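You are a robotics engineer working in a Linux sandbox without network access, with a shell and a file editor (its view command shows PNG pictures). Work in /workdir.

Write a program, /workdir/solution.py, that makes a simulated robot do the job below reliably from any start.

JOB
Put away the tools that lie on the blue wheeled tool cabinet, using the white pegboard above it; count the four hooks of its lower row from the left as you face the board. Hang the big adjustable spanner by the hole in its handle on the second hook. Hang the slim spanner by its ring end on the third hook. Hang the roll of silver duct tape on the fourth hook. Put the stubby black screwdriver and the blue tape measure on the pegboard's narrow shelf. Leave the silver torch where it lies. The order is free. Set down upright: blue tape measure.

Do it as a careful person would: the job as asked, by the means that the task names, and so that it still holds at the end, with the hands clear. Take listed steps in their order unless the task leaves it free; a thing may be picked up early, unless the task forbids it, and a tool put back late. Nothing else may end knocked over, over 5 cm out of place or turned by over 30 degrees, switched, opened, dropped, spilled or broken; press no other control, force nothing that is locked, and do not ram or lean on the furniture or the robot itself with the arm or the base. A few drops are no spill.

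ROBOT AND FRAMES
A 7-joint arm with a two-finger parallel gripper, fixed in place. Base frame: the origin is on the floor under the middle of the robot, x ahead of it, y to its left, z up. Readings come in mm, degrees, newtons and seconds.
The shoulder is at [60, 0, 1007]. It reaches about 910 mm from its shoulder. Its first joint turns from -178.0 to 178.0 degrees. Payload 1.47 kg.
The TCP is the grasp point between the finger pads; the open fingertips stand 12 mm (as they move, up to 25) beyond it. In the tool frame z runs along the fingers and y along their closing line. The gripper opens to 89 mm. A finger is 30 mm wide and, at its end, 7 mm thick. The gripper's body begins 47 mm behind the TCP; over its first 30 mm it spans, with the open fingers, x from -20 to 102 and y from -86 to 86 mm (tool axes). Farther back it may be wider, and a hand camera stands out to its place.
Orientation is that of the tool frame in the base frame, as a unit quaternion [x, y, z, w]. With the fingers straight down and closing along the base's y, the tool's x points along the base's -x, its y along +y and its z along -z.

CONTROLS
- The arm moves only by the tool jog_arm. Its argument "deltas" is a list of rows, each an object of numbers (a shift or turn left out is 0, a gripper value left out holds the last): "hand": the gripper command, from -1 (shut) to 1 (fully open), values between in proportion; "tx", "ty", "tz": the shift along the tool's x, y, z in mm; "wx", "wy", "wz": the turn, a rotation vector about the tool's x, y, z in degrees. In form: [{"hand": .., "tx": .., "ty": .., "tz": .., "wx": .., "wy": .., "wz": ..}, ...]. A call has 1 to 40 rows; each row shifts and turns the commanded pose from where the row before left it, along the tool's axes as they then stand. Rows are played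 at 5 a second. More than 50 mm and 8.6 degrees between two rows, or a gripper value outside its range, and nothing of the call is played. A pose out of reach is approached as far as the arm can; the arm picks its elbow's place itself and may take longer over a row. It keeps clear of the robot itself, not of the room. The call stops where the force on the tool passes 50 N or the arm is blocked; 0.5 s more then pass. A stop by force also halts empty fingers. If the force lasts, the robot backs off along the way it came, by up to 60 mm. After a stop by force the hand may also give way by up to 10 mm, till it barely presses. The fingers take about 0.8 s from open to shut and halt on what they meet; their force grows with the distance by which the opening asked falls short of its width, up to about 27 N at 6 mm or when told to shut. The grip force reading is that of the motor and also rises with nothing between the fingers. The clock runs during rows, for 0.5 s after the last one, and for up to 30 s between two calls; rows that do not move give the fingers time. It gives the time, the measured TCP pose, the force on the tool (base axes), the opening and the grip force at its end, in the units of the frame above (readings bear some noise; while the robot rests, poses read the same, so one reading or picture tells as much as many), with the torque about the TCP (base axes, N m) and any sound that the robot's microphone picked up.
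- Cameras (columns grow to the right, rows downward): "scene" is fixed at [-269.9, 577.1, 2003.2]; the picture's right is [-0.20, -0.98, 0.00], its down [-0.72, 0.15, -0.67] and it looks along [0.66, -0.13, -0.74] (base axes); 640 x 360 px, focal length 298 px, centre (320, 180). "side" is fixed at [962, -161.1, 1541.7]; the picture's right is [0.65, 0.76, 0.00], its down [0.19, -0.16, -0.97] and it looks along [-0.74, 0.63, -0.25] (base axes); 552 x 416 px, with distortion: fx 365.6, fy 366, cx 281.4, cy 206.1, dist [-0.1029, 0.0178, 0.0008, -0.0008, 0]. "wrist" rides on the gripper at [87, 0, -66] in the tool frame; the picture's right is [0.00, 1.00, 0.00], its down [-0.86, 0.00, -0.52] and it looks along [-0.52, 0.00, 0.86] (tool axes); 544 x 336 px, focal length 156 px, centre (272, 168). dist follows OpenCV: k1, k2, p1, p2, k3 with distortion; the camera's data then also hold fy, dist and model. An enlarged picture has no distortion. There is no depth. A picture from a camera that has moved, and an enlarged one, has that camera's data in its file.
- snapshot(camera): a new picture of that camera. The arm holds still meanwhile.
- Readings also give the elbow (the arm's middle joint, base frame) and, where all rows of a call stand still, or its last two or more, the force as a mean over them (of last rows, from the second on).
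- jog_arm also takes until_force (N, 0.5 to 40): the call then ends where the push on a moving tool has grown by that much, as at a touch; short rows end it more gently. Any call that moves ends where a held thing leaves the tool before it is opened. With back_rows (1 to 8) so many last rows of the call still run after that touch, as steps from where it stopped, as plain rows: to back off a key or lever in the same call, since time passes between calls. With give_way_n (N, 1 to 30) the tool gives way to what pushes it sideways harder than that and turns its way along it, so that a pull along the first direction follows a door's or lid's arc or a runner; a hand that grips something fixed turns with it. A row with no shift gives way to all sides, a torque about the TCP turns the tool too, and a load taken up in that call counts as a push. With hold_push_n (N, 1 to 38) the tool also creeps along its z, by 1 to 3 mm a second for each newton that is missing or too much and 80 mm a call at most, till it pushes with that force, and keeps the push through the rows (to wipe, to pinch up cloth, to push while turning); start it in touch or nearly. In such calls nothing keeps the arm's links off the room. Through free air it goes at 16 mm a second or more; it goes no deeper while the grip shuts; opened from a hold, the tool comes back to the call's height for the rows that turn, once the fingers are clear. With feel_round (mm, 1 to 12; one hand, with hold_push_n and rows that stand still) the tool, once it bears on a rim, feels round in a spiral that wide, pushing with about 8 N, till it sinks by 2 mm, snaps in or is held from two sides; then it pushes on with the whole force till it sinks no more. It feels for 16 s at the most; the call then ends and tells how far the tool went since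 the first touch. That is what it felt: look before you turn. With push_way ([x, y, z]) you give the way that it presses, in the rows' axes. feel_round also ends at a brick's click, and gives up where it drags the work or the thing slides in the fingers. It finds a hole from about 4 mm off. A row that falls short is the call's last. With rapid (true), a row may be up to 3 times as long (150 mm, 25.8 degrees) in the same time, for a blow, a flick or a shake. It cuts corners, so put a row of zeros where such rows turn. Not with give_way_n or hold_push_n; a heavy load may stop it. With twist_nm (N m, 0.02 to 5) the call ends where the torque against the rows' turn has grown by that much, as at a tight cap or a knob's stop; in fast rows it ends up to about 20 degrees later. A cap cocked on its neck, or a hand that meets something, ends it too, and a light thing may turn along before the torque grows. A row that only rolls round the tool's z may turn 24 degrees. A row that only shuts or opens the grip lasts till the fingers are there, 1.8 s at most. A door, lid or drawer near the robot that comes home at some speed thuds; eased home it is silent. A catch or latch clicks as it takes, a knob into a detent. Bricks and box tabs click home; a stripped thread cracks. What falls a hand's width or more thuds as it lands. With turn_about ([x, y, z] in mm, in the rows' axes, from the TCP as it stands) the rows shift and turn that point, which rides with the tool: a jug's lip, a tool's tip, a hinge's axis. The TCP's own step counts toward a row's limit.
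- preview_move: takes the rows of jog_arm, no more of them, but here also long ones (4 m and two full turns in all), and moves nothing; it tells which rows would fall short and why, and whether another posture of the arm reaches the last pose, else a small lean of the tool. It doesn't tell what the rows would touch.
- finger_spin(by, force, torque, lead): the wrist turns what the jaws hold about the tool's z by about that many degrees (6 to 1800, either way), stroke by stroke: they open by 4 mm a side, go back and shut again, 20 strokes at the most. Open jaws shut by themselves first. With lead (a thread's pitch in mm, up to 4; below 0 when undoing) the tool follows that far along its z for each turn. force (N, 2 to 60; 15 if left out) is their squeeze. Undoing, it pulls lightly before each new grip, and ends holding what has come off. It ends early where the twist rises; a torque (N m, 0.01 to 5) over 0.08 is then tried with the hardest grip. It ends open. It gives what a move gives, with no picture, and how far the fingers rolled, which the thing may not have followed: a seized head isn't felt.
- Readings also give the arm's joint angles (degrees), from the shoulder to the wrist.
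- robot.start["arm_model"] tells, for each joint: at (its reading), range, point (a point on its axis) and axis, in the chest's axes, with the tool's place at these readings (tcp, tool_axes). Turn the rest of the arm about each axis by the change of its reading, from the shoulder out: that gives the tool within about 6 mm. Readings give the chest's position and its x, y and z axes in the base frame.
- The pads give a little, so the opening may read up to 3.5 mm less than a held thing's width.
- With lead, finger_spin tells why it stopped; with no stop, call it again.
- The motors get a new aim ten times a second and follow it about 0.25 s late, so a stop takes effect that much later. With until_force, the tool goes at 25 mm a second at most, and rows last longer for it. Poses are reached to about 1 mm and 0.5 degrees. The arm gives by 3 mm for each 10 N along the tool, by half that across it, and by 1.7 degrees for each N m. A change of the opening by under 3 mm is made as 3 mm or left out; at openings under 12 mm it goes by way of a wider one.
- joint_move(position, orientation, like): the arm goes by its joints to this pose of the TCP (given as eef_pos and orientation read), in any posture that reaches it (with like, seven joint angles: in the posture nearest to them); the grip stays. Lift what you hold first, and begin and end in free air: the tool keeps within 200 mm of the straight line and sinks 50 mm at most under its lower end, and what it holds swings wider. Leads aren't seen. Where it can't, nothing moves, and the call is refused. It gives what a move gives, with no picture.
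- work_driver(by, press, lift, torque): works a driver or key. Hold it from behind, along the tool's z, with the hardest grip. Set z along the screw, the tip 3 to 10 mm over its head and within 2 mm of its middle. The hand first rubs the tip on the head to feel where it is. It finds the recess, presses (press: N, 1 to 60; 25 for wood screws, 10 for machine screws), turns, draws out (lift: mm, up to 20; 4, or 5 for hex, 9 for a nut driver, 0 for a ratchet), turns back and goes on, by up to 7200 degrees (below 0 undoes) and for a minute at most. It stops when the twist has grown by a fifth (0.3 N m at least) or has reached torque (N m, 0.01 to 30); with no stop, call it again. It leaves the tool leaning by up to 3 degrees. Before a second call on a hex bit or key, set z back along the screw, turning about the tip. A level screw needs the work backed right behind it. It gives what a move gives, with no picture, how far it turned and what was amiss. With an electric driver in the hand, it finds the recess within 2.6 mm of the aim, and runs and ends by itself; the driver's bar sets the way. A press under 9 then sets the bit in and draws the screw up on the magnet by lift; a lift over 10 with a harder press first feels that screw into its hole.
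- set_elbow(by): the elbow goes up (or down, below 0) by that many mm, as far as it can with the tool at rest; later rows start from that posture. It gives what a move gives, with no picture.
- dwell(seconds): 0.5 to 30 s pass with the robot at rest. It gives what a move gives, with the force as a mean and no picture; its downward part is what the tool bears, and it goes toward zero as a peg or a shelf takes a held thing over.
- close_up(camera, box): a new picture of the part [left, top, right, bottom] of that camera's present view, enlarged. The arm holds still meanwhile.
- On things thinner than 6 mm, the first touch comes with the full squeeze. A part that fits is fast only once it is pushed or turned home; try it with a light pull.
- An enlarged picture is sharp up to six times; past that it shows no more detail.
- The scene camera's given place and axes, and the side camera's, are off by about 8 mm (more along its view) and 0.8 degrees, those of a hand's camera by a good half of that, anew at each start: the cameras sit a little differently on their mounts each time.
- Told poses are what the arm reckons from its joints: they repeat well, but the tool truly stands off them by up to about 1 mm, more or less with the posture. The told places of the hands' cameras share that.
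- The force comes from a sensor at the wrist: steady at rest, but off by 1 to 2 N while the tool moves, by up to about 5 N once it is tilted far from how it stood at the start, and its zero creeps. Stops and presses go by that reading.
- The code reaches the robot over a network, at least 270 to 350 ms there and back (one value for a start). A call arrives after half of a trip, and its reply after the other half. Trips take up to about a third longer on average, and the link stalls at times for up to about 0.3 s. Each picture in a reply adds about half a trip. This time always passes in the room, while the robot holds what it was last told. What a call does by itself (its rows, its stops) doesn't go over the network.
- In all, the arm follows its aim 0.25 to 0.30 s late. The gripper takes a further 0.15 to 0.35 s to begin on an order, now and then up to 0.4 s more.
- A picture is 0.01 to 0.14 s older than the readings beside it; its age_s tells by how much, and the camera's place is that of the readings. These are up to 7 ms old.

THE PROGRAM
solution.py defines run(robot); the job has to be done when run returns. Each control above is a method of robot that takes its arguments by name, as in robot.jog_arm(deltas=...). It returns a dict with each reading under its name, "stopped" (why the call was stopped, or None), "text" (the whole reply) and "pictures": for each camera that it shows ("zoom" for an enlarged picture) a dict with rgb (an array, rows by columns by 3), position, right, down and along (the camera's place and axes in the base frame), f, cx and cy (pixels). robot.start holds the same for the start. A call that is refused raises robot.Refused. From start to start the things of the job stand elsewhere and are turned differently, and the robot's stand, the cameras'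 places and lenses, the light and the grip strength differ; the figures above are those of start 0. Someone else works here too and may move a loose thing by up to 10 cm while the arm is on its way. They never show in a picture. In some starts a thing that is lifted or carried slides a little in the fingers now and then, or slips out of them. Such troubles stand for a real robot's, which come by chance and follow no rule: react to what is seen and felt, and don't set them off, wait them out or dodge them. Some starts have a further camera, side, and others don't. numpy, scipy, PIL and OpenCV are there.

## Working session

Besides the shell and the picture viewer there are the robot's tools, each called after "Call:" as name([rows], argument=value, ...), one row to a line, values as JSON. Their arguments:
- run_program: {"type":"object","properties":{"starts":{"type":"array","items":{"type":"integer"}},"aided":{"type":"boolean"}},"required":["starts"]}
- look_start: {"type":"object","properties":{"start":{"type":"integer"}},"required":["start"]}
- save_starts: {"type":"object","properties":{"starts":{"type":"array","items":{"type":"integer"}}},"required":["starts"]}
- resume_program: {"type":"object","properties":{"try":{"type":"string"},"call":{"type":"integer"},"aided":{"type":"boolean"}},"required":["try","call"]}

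Start 0 reads:
time: 0.0
eef_pos: [326.6, -19.6, 1229.5]
orientation: [0.001, 1.0, 0.001, 0.0]
contact_force: [0.0, 0.0, 0.0]
wrist_torque: [0.0, 0.0, 0.0]
width: 88.8
finger_force: 0.0
joint angles: [49.9, -38.2, -26.5, 99.5, -17.6, 114.6, -159.0]
elbow: [-14.9, -125.1, 1266.1]
chest position: [0.0, 0.1, 1007.2]
chest axes: [[1.0, 0.0, 0.0], [0.0, 1.0, 0.0], [0.0, 0.0, 1.0]]
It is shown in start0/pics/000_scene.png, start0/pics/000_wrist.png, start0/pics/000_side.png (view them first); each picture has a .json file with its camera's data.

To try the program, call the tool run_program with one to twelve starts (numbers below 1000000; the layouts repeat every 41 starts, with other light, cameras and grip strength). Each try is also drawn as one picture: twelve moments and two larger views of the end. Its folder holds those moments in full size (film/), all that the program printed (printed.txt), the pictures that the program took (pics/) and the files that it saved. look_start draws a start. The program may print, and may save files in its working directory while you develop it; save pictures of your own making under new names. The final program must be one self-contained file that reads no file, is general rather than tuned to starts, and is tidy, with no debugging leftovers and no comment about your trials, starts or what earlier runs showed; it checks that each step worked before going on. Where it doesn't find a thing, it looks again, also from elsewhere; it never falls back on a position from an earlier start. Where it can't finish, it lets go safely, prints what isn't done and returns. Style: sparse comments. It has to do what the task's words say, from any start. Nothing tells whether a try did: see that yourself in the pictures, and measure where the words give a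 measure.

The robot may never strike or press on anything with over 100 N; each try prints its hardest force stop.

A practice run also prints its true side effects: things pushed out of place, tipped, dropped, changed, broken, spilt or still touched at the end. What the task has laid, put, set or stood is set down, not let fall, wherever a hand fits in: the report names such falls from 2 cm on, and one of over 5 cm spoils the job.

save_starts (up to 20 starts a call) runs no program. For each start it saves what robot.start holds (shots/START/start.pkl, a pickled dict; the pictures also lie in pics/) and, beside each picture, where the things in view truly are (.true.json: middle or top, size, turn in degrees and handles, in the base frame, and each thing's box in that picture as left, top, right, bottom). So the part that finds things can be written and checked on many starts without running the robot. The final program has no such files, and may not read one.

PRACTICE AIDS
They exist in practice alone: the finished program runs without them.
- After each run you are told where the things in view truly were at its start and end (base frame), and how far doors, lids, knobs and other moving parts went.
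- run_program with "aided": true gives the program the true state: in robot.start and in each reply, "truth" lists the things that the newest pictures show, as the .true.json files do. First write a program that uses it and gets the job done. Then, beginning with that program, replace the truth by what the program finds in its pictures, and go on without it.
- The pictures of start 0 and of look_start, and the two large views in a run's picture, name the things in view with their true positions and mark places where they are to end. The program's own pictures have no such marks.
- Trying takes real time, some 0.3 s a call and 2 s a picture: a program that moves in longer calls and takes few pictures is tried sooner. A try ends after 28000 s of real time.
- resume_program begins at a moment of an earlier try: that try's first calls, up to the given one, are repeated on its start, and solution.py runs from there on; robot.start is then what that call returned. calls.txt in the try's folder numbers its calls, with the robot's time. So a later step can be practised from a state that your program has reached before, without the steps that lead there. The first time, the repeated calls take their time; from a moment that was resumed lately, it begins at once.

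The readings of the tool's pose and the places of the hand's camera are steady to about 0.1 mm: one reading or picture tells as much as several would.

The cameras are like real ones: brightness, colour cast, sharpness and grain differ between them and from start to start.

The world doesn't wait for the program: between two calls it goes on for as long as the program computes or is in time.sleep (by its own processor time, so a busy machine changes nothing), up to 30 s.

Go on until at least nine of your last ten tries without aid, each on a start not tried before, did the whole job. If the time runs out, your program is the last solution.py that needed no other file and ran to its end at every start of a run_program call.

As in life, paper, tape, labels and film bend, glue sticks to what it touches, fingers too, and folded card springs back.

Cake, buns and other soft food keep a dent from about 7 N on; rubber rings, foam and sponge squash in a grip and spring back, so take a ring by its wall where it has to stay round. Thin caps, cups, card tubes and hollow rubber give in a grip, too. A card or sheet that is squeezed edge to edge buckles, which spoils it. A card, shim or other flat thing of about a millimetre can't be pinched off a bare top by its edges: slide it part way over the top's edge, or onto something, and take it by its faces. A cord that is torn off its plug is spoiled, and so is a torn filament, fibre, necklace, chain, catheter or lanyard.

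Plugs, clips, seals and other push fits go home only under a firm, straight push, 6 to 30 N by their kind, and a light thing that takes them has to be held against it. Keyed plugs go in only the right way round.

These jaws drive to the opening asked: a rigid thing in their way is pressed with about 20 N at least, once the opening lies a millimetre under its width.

```bash
cd /workdir; ls -laR . | head -50; cat start0/pics/*.json; nproc; free -g; python3 -c "import cv2, scipy, numpy; print(cv2.__version__, scipy.__version__, numpy.__version__)"; pip list 2>/dev/null
```

```text
.:
total 16
drwxr-xr-x  4 agent agent 4096 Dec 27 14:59 .
drwxr-xr-x 22 root  root  4096 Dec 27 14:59 ..
drwxr-xr-x  2 agent agent 4096 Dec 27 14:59 pics
drwxr-xr-x  3 agent agent 4096 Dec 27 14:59 start0

./pics:
total 8
drwxr-xr-x 2 agent agent 4096 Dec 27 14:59 .
drwxr-xr-x 4 agent agent 4096 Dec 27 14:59 ..

./start0:
total 12
drwxr-xr-x 3 agent agent 4096 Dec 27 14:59 .
drwxr-xr-x 4 agent agent 4096 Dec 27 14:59 ..
drwxr-xr-x 2 agent agent 4096 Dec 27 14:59 pics

./start0/pics:
total 984
drwxr-xr-x 2 agent agent   4096 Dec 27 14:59 .
drwxr-xr-x 3 agent agent   4096 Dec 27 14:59 ..
-rw-r--r-- 1 agent agent    198 Jan  1  1970 000_scene.json
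-rw-r--r-- 1 agent agent 330362 Jan  1  1970 000_scene.png
-rw-r--r-- 1 agent agent    275 Jan  1  1970 000_side.json
-rw-r--r-- 1 agent agent 361876 Jan  1  1970 000_side.png
-rw-r--r-- 1 agent agent    193 Jan  1  1970 000_wrist.json
-rw-r--r-- 1 agent agent 286922 Jan  1  1970 000_wrist.png
{"position": [-269.9, 577.1, 2003.2], "right": [-0.1984, -0.9801, 0.0], "down": [-0.7242, 0.1466, -0.6738], "along": [0.6604, -0.1337, -0.7389], "f": 298.3, "cx": 320.0, "cy": 180.0, "age_s": 0.107}{"position": [962.0, -161.1, 1541.7], "right": [0.6456, 0.7637, 0.0], "down": [0.1903, -0.1609, -0.9684], "along": [-0.7396, 0.6252, -0.2492], "f": 365.6, "cx": 281.4, "cy": 206.1, "fy": 366.0, "dist": [-0.1029, 0.0178, 0.0008, -0.0008, 0], "model": "radial", "age_s": 0.107}{"position": [238.8, -20.3, 1295.5], "right": [0.0002, 1.0, 0.0014], "down": [0.8556, -0.0009, 0.5176], "along": [0.5176, 0.0011, -0.8556], "f": 155.8, "cx": 272.0, "cy": 168.0, "age_s": 0.098}2
               total        used        free      shared  buff/cache   available
Mem:               3           0           3           0           0           3
Swap:              0           0           0
4.12.0 1.16.1 2.3.5
```

View /workdir/start0/pics/000_scene.png

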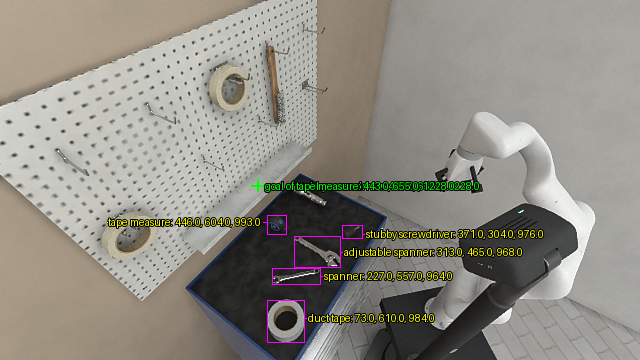

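View /workdir/start0/pics/000_wrist.png

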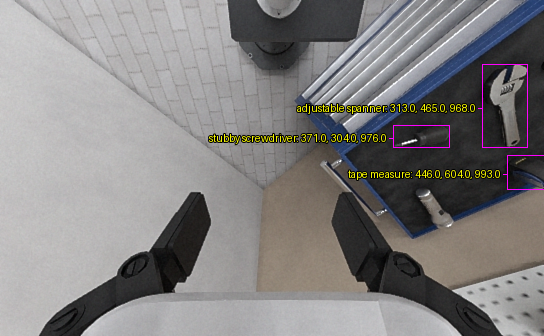

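View /workdir/start0/pics/000_side.png

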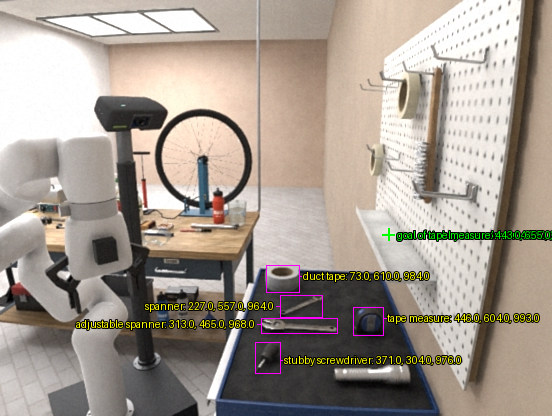

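Call:
save_starts(starts=[0,1,2,3,4,5,6,7,8,9,10,11,12,13,14,15,16,17,18,19])

```text
shots/0: start.pkl, pics/000_scene.true.json, pics/000_wrist.true.json, pics/000_side.true.json
shots/1: start.pkl, pics/000_scene.true.json, pics/000_wrist.true.json, pics/000_side.true.json
shots/2: start.pkl, pics/000_scene.true.json, pics/000_wrist.true.json, pics/000_side.true.json
shots/3: start.pkl, pics/000_scene.true.json, pics/000_wrist.true.json, pics/000_side.true.json
shots/4: start.pkl, pics/000_scene.true.json, pics/000_wrist.true.json, pics/000_side.true.json
shots/5: start.pkl, pics/000_scene.true.json, pics/000_wrist.true.json, pics/000_side.true.json
shots/6: start.pkl, pics/000_scene.true.json, pics/000_wrist.true.json, pics/000_side.true.json
shots/7: start.pkl, pics/000_scene.true.json, pics/000_wrist.true.json, pics/000_side.true.json
shots/8: start.pkl, pics/000_scene.true.json, pics/000_wrist.true.json, pics/000_side.true.json
shots/9: start.pkl, pics/000_scene.true.json, pics/000_wrist.true.json, pics/000_side.true.json
shots/10: start.pkl, pics/000_scene.true.json, pics/000_wrist.true.json, pics/000_side.true.json
shots/11: start.pkl, pics/000_scene.true.json, pics/000_wrist.true.json, pics/000_side.true.json
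shots/12: start.pkl, pics/000_scene.true.json, pics/000_wrist.true.json, pics/000_side.true.json
shots/13: start.pkl, pics/000_scene.true.json, pics/000_wrist.true.json, pics/000_side.true.json
shots/14: start.pkl, pics/000_scene.true.json, pics/000_wrist.true.json, pics/000_side.true.json
shots/15: start.pkl, pics/000_scene.true.json, pics/000_wrist.true.json, pics/000_side.true.json
shots/16: start.pkl, pics/000_scene.true.json, pics/000_wrist.true.json, pics/000_side.true.json
shots/17: start.pkl, pics/000_scene.true.json, pics/000_wrist.true.json, pics/000_side.true.json
shots/18: start.pkl, pics/000_scene.true.json, pics/000_wrist.true.json, pics/000_side.true.json
shots/19: start.pkl, pics/000_scene.true.json, pics/000_wrist.true.json, pics/000_side.true.json
```

Call:
look_start(start=1)

```text
time: 0.0
eef_pos: [326.2, -21.3, 1229.6]
orientation: [0.0, 1.0, 0.001, 0.001]
contact_force: [0.0, 0.0, 0.0]
wrist_torque: [0.0, 0.0, 0.0]
width: 88.7
finger_force: 0.1
joint angles: [49.5, -38.2, -26.4, 99.5, -17.6, 114.5, -159.4]
elbow: [-16.1, -125.1, 1266.0]
chest position: [-0.2, 0.2, 1006.9]
chest axes: [[1.0, 0.0, 0.0], [0.0, 1.0, 0.0], [0.0, 0.0, 1.0]]
pictures: runs/002_start1/pics/000_scene.png, runs/002_start1/pics/000_wrist.png, runs/002_start1/pics/000_side.png
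```

Call:
save_starts(starts=[20,21,22,23,24,25,26,27,28,29,30,31,32,33,34,35,36,37,38,39])

```text
shots/20: start.pkl, pics/000_scene.true.json, pics/000_wrist.true.json, pics/000_side.true.json
shots/21: start.pkl, pics/000_scene.true.json, pics/000_wrist.true.json, pics/000_side.true.json
shots/22: start.pkl, pics/000_scene.true.json, pics/000_wrist.true.json, pics/000_side.true.json
shots/23: start.pkl, pics/000_scene.true.json, pics/000_wrist.true.json, pics/000_side.true.json
shots/24: start.pkl, pics/000_scene.true.json, pics/000_wrist.true.json, pics/000_side.true.json
shots/25: start.pkl, pics/000_scene.true.json, pics/000_wrist.true.json, pics/000_side.true.json
shots/26: start.pkl, pics/000_scene.true.json, pics/000_wrist.true.json, pics/000_side.true.json
shots/27: start.pkl, pics/000_scene.true.json, pics/000_wrist.true.json, pics/000_side.true.json
shots/28: start.pkl, pics/000_scene.true.json, pics/000_wrist.true.json, pics/000_side.true.json
shots/29: start.pkl, pics/000_scene.true.json, pics/000_wrist.true.json, pics/000_side.true.json
shots/30: start.pkl, pics/000_scene.true.json, pics/000_wrist.true.json, pics/000_side.true.json
shots/31: start.pkl, pics/000_scene.true.json, pics/000_wrist.true.json, pics/000_side.true.json
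shots/32: start.pkl, pics/000_scene.true.json, pics/000_wrist.true.json, pics/000_side.true.json
shots/33: start.pkl, pics/000_scene.true.json, pics/000_wrist.true.json, pics/000_side.true.json
shots/34: start.pkl, pics/000_scene.true.json, pics/000_wrist.true.json, pics/000_side.true.json
shots/35: start.pkl, pics/000_scene.true.json, pics/000_wrist.true.json, pics/000_side.true.json
shots/36: start.pkl, pics/000_scene.true.json, pics/000_wrist.true.json, pics/000_side.true.json
shots/37: start.pkl, pics/000_scene.true.json, pics/000_wrist.true.json, pics/000_side.true.json
shots/38: start.pkl, pics/000_scene.true.json, pics/000_wrist.true.json, pics/000_side.true.json
shots/39: start.pkl, pics/000_scene.true.json, pics/000_wrist.true.json, pics/000_side.true.json
```

```bash
cd /workdir; ls -R shots/0; cat shots/0/pics/*.true.json; python3 -c "
import pickle
d=pickle.load(open('shots/0/start.pkl','rb'))
for k,v in d.items():
    if k=='pictures':
        for c,p in v.items(): print(c,{a:(b if a!='rgb' else b.shape) for a,b in p.items()})
    else: print(k,v)
"
```

```text
shots/0:
pics
start.pkl

shots/0/pics:
000_scene.json
000_scene.png
000_scene.true.json
000_side.json
000_side.png
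000_side.true.json
000_wrist.json
000_wrist.png
000_wrist.true.json
{"time_s": 0.0, "things": [{"name": "stubby screwdriver", "centre": [371.0, 304.0, 976.0], "size": [95.0, 36.0, 33.0], "yaw": -66.0, "tilt": 0, "foot_top_z": [960.0, 993.0], "handles": [[360.0, 328.0, 976.0]], "box": [342, 225, 362, 238]}, {"name": "pegboard shelf", "top": [443.0, 655.0, 1228.0], "size": [532.0, 90.0], "yaw": -45.0}, {"name": "tape measure", "centre": [446.0, 604.0, 993.0], "size": [72.0, 32.0, 67.0], "yaw": -128.0, "tilt": 1, "foot_top_z": [960.0, 1027.0], "box": [267, 215, 286, 234]}, {"name": "adjustable spanner", "centre": [313.0, 465.0, 968.0], "size": [208.0, 56.0, 15.0], "yaw": -135.0, "tilt": 0, "foot_top_z": [960.0, 975.0], "handles": [[340.0, 491.0, 965.0]], "box": [294, 236, 340, 267]}, {"name": "bottom second pegboard hook", "top": [362.0, 735.0, 1423.0], "size": [6.0, 38.0], "yaw": -45.0}, {"name": "spanner", "centre": [227.0, 557.0, 964.0], "size": [174.0, 30.0, 9.0], "yaw": 91.0, "tilt": 1, "foot_top_z": [958.0, 969.0], "handles": [[228.0, 557.0, 964.0]], "box": [272, 268, 320, 284]}, {"name": "bottom third pegboard hook", "top": [523.0, 574.0, 1423.0], "size": [6.0, 38.0], "yaw": -45.0}, {"name": "duct tape", "centre": [73.0, 610.0, 984.0], "size": [115.0, 115.0, 48.0], "yaw": 47.0, "tilt": 0, "foot_top_z": [960.0, 1008.0], "box": [267, 300, 304, 342]}, {"name": "bottom right pegboard hook", "top": [698.0, 389.0, 1423.0], "size": [6.0, 42.0], "yaw": -45.0}]}{"time_s": 0.0, "things": [{"name": "stubby screwdriver", "centre": [371.0, 304.0, 976.0], "size": [95.0, 36.0, 33.0], "yaw": -66.0, "tilt": 0, "foot_top_z": [960.0, 993.0], "handles": [[360.0, 328.0, 976.0]], "box": [255, 342, 280, 373]}, {"name": "pegboard shelf", "top": [443.0, 655.0, 1228.0], "size": [532.0, 90.0],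 "yaw": -45.0}, {"name": "tape measure", "centre": [446.0, 604.0, 993.0], "size": [72.0, 32.0, 67.0], "yaw": -128.0, "tilt": 1, "foot_top_z": [960.0, 1027.0], "box": [353, 307, 383, 335]}, {"name": "adjustable spanner", "centre": [313.0, 465.0, 968.0], "size": [208.0, 56.0, 15.0], "yaw": -135.0, "tilt": 0, "foot_top_z": [960.0, 975.0], "handles": [[340.0, 491.0, 965.0]], "box": [261, 318, 337, 333]}, {"name": "bottom second pegboard hook", "top": [362.0, 735.0, 1423.0], "size": [6.0, 38.0], "yaw": -45.0}, {"name": "spanner", "centre": [227.0, 557.0, 964.0], "size": [174.0, 30.0, 9.0], "yaw": 91.0, "tilt": 1, "foot_top_z": [958.0, 969.0], "handles": [[228.0, 557.0, 964.0]], "box": [280, 295, 322, 317]}, {"name": "bottom third pegboard hook", "top": [523.0, 574.0, 1423.0], "size": [6.0, 38.0], "yaw": -45.0}, {"name": "duct tape", "centre": [73.0, 610.0, 984.0], "size": [115.0, 115.0, 48.0], "yaw": 47.0, "tilt": 0, "foot_top_z": [960.0, 1008.0], "box": [266, 265, 299, 292]}, {"name": "bottom right pegboard hook", "top": [698.0, 389.0, 1423.0], "size": [6.0, 42.0], "yaw": -45.0}]}{"time_s": 0.0, "things": [{"name": "stubby screwdriver", "centre": [371.0, 304.0, 976.0], "size": [95.0, 36.0, 33.0], "yaw": -66.0, "tilt": 0, "foot_top_z": [960.0, 993.0], "handles": [[360.0, 328.0, 976.0]], "box": [393, 125, 449, 147]}, {"name": "pegboard shelf", "top": [443.0, 655.0, 1228.0], "size": [532.0, 90.0], "yaw": -45.0}, {"name": "tape measure", "centre": [446.0, 604.0, 993.0], "size": [72.0, 32.0, 67.0], "yaw": -128.0, "tilt": 1, "foot_top_z": [960.0, 1027.0], "box": [507, 155, 544, 189]}, {"name": "adjustable spanner", "centre": [313.0, 465.0, 968.0], "size": [208.0, 56.0, 15.0], "yaw": -135.0, "tilt": 0, "foot_top_z": [960.0, 975.0], "handles": [[340.0, 491.0, 965.0]], "box": [482, 64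, 527, 147]}, {"name": "bottom second pegboard hook", "top": [362.0, 735.0, 1423.0], "size": [6.0, 38.0], "yaw": -45.0}, {"name": "spanner", "centre": [227.0, 557.0, 964.0], "size": [174.0, 30.0, 9.0], "yaw": 91.0, "tilt": 1, "foot_top_z": [958.0, 969.0], "handles": [[228.0, 557.0, 964.0]]}, {"name": "bottom third pegboard hook", "top": [523.0, 574.0, 1423.0], "size": [6.0, 38.0], "yaw": -45.0}, {"name": "duct tape", "centre": [73.0, 610.0, 984.0], "size": [115.0, 115.0, 48.0], "yaw": 47.0, "tilt": 0, "foot_top_z": [960.0, 1008.0]}, {"name": "bottom right pegboard hook", "top": [698.0, 389.0, 1423.0], "size": [6.0, 42.0], "yaw": -45.0}]}stopped None
text time: 0.0
eef_pos: [326.6, -19.6, 1229.5]
orientation: [0.001, 1.0, 0.001, 0.0]
contact_force: [0.0, 0.0, 0.0]
wrist_torque: [0.0, 0.0, 0.0]
width: 88.8
finger_force: 0.0
joint angles: [49.9, -38.2, -26.5, 99.5, -17.6, 114.6, -159.0]
elbow: [-14.9, -125.1, 1266.1]
chest position: [0.0, 0.1, 1007.2]
chest axes: [[1.0, 0.0, 0.0], [0.0, 1.0, 0.0], [0.0, 0.0, 1.0]]
time 0.0
eef_pos [326.6, -19.6, 1229.5]
orientation [0.001, 1.0, 0.001, 0.0]
contact_force [0.0, 0.0, 0.0]
wrist_torque [0.0, 0.0, 0.0]
width 88.8
finger_force 0.0
joint angles [49.9, -38.2, -26.5, 99.5, -17.6, 114.6, -159.0]
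elbow [-14.9, -125.1, 1266.1]
chest position [0.0, 0.1, 1007.2]
chest axes [[1.0, 0.0, 0.0], [0.0, 1.0, 0.0], [0.0, 0.0, 1.0]]
scene {'position': array([-269.9,  577.1, 2003.2]), 'right': array([-0.1984, -0.9801,  0.    ]), 'down': array([-0.7242,  0.1466, -0.6738]), 'along': array([ 0.6604, -0.1337, -0.7389]), 'f': 298.3, 'cx': 320.0, 'cy': 180.0, 'age_s': 0.107, 'rgb': (360, 640, 3)}
wrist {'position': array([ 238.8,  -20.3, 1295.5]), 'right': array([2.0e-04, 1.0e+00, 1.4e-03]), 'down': array([ 0.8556, -0.0009,  0.5176]), 'along': array([ 0.5176,  0.0011, -0.8556]), 'f': 155.8, 'cx': 272.0, 'cy': 168.0, 'age_s': 0.098, 'rgb': (336, 544, 3)}
side {'position': array([ 962. , -161.1, 1541.7]), 'right': array([0.6456, 0.7637, 0.    ]), 'down': array([ 0.1903, -0.1609, -0.9684]), 'along': array([-0.7396,  0.6252, -0.2492]), 'f': 365.6, 'cx': 281.4, 'cy': 206.1, 'fy': 366.0, 'dist': array([-0.1029,  0.0178,  0.0008, -0.0008,  0.    ]), 'model': 'radial', 'age_s': 0.107, 'rgb': (416, 552, 3)}
arm_model {'at': [49.85, -38.19, -26.51, 99.46, -17.59, 114.57, -159.02], 'range': [[-175.0, 175.0], [-116.0, 118.0], [-175.0, 175.0], [-3.0, 181.0], [-175.0, 175.0], [-95.0, 178.0], [-175.0, 175.0]], 'point': [[60.0, 0.0, 0.0], [60.0, 0.0, 0.0], [-56.8, -138.5, 230.3], [-15.1, -125.3, 259.3], [255.5, -47.3, 469.1], [255.5, -47.3, 469.1], [326.5, -20.0, 372.2]], 'axis': [[0.0, 0.0, 1.0], [-0.7644, 0.6448, 0.0], [-0.3986, -0.4726, 0.786], [-0.4578, 0.8451, 0.276], [0.8494, 0.3241, 0.4165], [-0.357, 0.9341, 0.0013], [0.0003, 0.0015, -1.0]], 'slides': [False, False, False, False, False, False, False], 'tcp': [326.6, -19.8, 222.4], 'tool_axes': [[-1.0, 0.0011, -0.0003], [0.0011, 1.0, 0.0015], [0.0003, 0.0015, -1.0]]}
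```

```bash
cd /workdir; mkdir -p dev view; cat > dev/summ.py <<'E'
import pickle,json,glob,os
import numpy as np
for s in range(40):
    d=pickle.load(open(f'shots/{s}/start.pkl','rb'))
    th={}
    for f in glob.glob(f'shots/{s}/pics/*.true.json'):
        for t in json.load(open(f))['things']: th[t['name']]=t
    print('==',s,list(d['pictures']),d['eef_pos'],d['chest position'],d['pictures']['scene']['position'],d['pictures']['scene']['f'],d['pictures']['wrist']['f'], [ 'dist' in p for p in d['pictures'].values()])
    for n,t in sorted(th.items()):
        print('   ',n,t.get('centre',t.get('top')),t['size'],t['yaw'],t.get('tilt'),t.get('foot_top_z'))
E
python3 dev/summ.py | head -230
```

```text
== 0 ['scene', 'wrist', 'side'] [326.6, -19.6, 1229.5] [0.0, 0.1, 1007.2] [-269.9  577.1 2003.2] 298.3 155.8 [False, False, True]
    adjustable spanner [313.0, 465.0, 968.0] [208.0, 56.0, 15.0] -135.0 0 [960.0, 975.0]
    bottom right pegboard hook [698.0, 389.0, 1423.0] [6.0, 42.0] -45.0 None None
    bottom second pegboard hook [362.0, 735.0, 1423.0] [6.0, 38.0] -45.0 None None
    bottom third pegboard hook [523.0, 574.0, 1423.0] [6.0, 38.0] -45.0 None None
    duct tape [73.0, 610.0, 984.0] [115.0, 115.0, 48.0] 47.0 0 [960.0, 1008.0]
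    pegboard shelf [443.0, 655.0, 1228.0] [532.0, 90.0] -45.0 None None
    spanner [227.0, 557.0, 964.0] [174.0, 30.0, 9.0] 91.0 1 [958.0, 969.0]
    stubby screwdriver [371.0, 304.0, 976.0] [95.0, 36.0, 33.0] -66.0 0 [960.0, 993.0]
    tape measure [446.0, 604.0, 993.0] [72.0, 32.0, 67.0] -128.0 1 [960.0, 1027.0]
== 1 ['scene', 'wrist', 'side'] [326.2, -21.3, 1229.6] [-0.2, 0.2, 1006.9] [-373.1  628.5 1930.1] 312.5 155.8 [False, False, True]
    adjustable spanner [354.0, 494.0, 968.0] [208.0, 56.0, 15.0] -135.0 0 [960.0, 975.0]
    bottom right pegboard hook [734.0, 425.0, 1423.0] [6.0, 42.0] -45.0 None None
    bottom second pegboard hook [397.0, 771.0, 1423.0] [6.0, 38.0] -45.0 None None
    bottom third pegboard hook [559.0, 609.0, 1423.0] [6.0, 38.0] -45.0 None None
    duct tape [118.0, 711.0, 984.0] [115.0, 115.0, 48.0] 132.0 0 [960.0, 1008.0]
    pegboard shelf [479.0, 691.0, 1228.0] [532.0, 90.0] -45.0 None None
    spanner [232.0, 556.0, 964.0] [174.0, 30.0, 9.0] 85.0 1 [958.0, 969.0]
    stubby screwdriver [557.0, 547.0, 976.0] [95.0, 36.0, 33.0] -140.0 0 [960.0, 993.0]
    tape measure [497.0, 682.0, 993.0] [72.0, 32.0, 67.0] -17.0 1 [960.0, 1027.0]
== 2 ['scene', 'wrist', 'side'] [315.1, 78.7, 1229.4] [0.1, 0.2, 1007.0] [-416.5  484.9 1820.6] 326.9 155.8 [False, False, True]
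    adjustable spanner [339.0, 368.0, 968.0] [208.0, 56.0, 15.0] -135.0 0 [960.0, 975.0]
    bottom right pegboard hook [734.0, 283.0, 1423.0] [6.0, 42.0] -45.0 None None
    bottom second pegboard hook [397.0, 629.0, 1423.0] [6.0, 38.0] -45.0 None None
    bottom third pegboard hook [559.0, 468.0, 1423.0] [6.0, 38.0] -45.0 None None
    duct tape [176.0, 630.0, 984.0] [115.0, 115.0, 48.0] 54.0 0 [960.0, 1008.0]
    pegboard shelf [479.0, 549.0, 1228.0] [532.0, 90.0] -45.0 None None
    spanner [225.0, 424.0, 964.0] [174.0, 30.0, 9.0] 78.0 1 [958.0, 969.0]
    stubby screwdriver [486.0, 372.0, 976.0] [95.0, 36.0, 33.0] -161.0 0 [960.0, 993.0]
    tape measure [460.0, 589.0, 993.0] [72.0, 32.0, 67.0] 119.0 1 [960.0, 1027.0]
== 3 ['scene', 'wrist', 'side'] [326.9, 12.5, 1229.7] [-0.1, 0.1, 1007.2] [-421.7 -598.7 1942.7] 367.3 155.8 [False, False, True]
    adjustable spanner [266.0, -387.0, 968.0] [208.0, 56.0, 15.0] -36.0 0 [960.0, 975.0]
    bottom right pegboard hook [213.0, -804.0, 1423.0] [6.0, 42.0] -135.0 None None
    bottom second pegboard hook [559.0, -468.0, 1423.0] [6.0, 38.0] -135.0 None None
    bottom third pegboard hook [397.0, -629.0, 1423.0] [6.0, 38.0] -135.0 None None
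    duct tape [657.0, -341.0, 984.0] [115.0, 115.0, 48.0] -141.0 0 [960.0, 1008.0]
    pegboard shelf [479.0, -549.0, 1228.0] [532.0, 90.0] -135.0 None None
    spanner [355.0, -304.0, 964.0] [174.0, 30.0, 9.0] 159.0 1 [958.0, 969.0]
    stubby screwdriver [126.0, -465.0, 976.0] [95.0, 36.0, 33.0] 140.0 0 [960.0, 993.0]
    tape measure [439.0, -612.0, 993.0] [72.0, 32.0, 67.0] 29.0 1 [960.0, 1027.0]
== 4 ['scene', 'wrist', 'side'] [325.1, -30.7, 1229.3] [-0.0, -0.1, 1006.8] [ 551.9  398.8 1888.8] 314.9 155.8 [False, False, True]
    adjustable spanner [437.0, -270.0, 968.0] [208.0, 56.0, 15.0] 135.0 0 [960.0, 975.0]
    bottom right pegboard hook [354.0, -663.0, 1423.0] [6.0, 42.0] -135.0 None None
    bottom second pegboard hook [700.0, -326.0, 1423.0] [6.0, 38.0] -135.0 None None
    bottom third pegboard hook [538.0, -488.0, 1423.0] [6.0, 38.0] -135.0 None None
    duct tape [636.0, -107.0, 984.0] [115.0, 115.0, 48.0] -174.0 0 [960.0, 1008.0]
    pegboard shelf [620.0, -408.0, 1228.0] [532.0, 90.0] -135.0 None None
    spanner [524.0, -207.0, 964.0] [174.0, 30.0, 9.0] 141.0 1 [958.0, 969.0]
    stubby screwdriver [406.0, -342.0, 976.0] [95.0, 36.0, 33.0] 118.0 0 [960.0, 993.0]
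    tape measure [632.0, -331.0, 993.0] [72.0, 32.0, 67.0] -134.0 1 [960.0, 1027.0]Traceback (most recent call last):
  File "/workdir/dev/summ.py", line 10, in <module>
    print('   ',n,t.get('centre',t.get('top')),t['size'],t['yaw'],t.get('tilt'),t.get('foot_top_z'))
                                               ~^^^^^^^^
KeyError: 'size'
```

```bash
cd /workdir; cat > dev/mont.py <<'E'
import sys,cv2,numpy as np
out=sys.argv[1]; cols=int(sys.argv[2]); sc=float(sys.argv[3]); fs=sys.argv[4:]
ims=[]
for f in fs:
    im=cv2.imread(f)
    if im is None: continue
    im=cv2.resize(im,None,fx=sc,fy=sc,interpolation=cv2.INTER_AREA if sc<1 else cv2.INTER_CUBIC)
    cv2.putText(im,f[-34:],(3,12),0,0.4,(0,0,255),1)
    ims.append(im)
h=max(i.shape[0] for i in ims); w=max(i.shape[1] for i in ims)
rows=(len(ims)+cols-1)//cols
M=np.zeros((rows*h,cols*w,3),np.uint8)
for k,i in enumerate(ims): M[k//cols*h:k//cols*h+i.shape[0],k%cols*w:k%cols*w+i.shape[1]]=i
cv2.imwrite(out,M)
E
python3 dev/mont.py view/m.png 3 1 $(for s in 0 1 2 3 4 5 6 7 8 9 10 11; do echo shots/$s/pics/000_scene.png; done)
```

```text
(no output)
```

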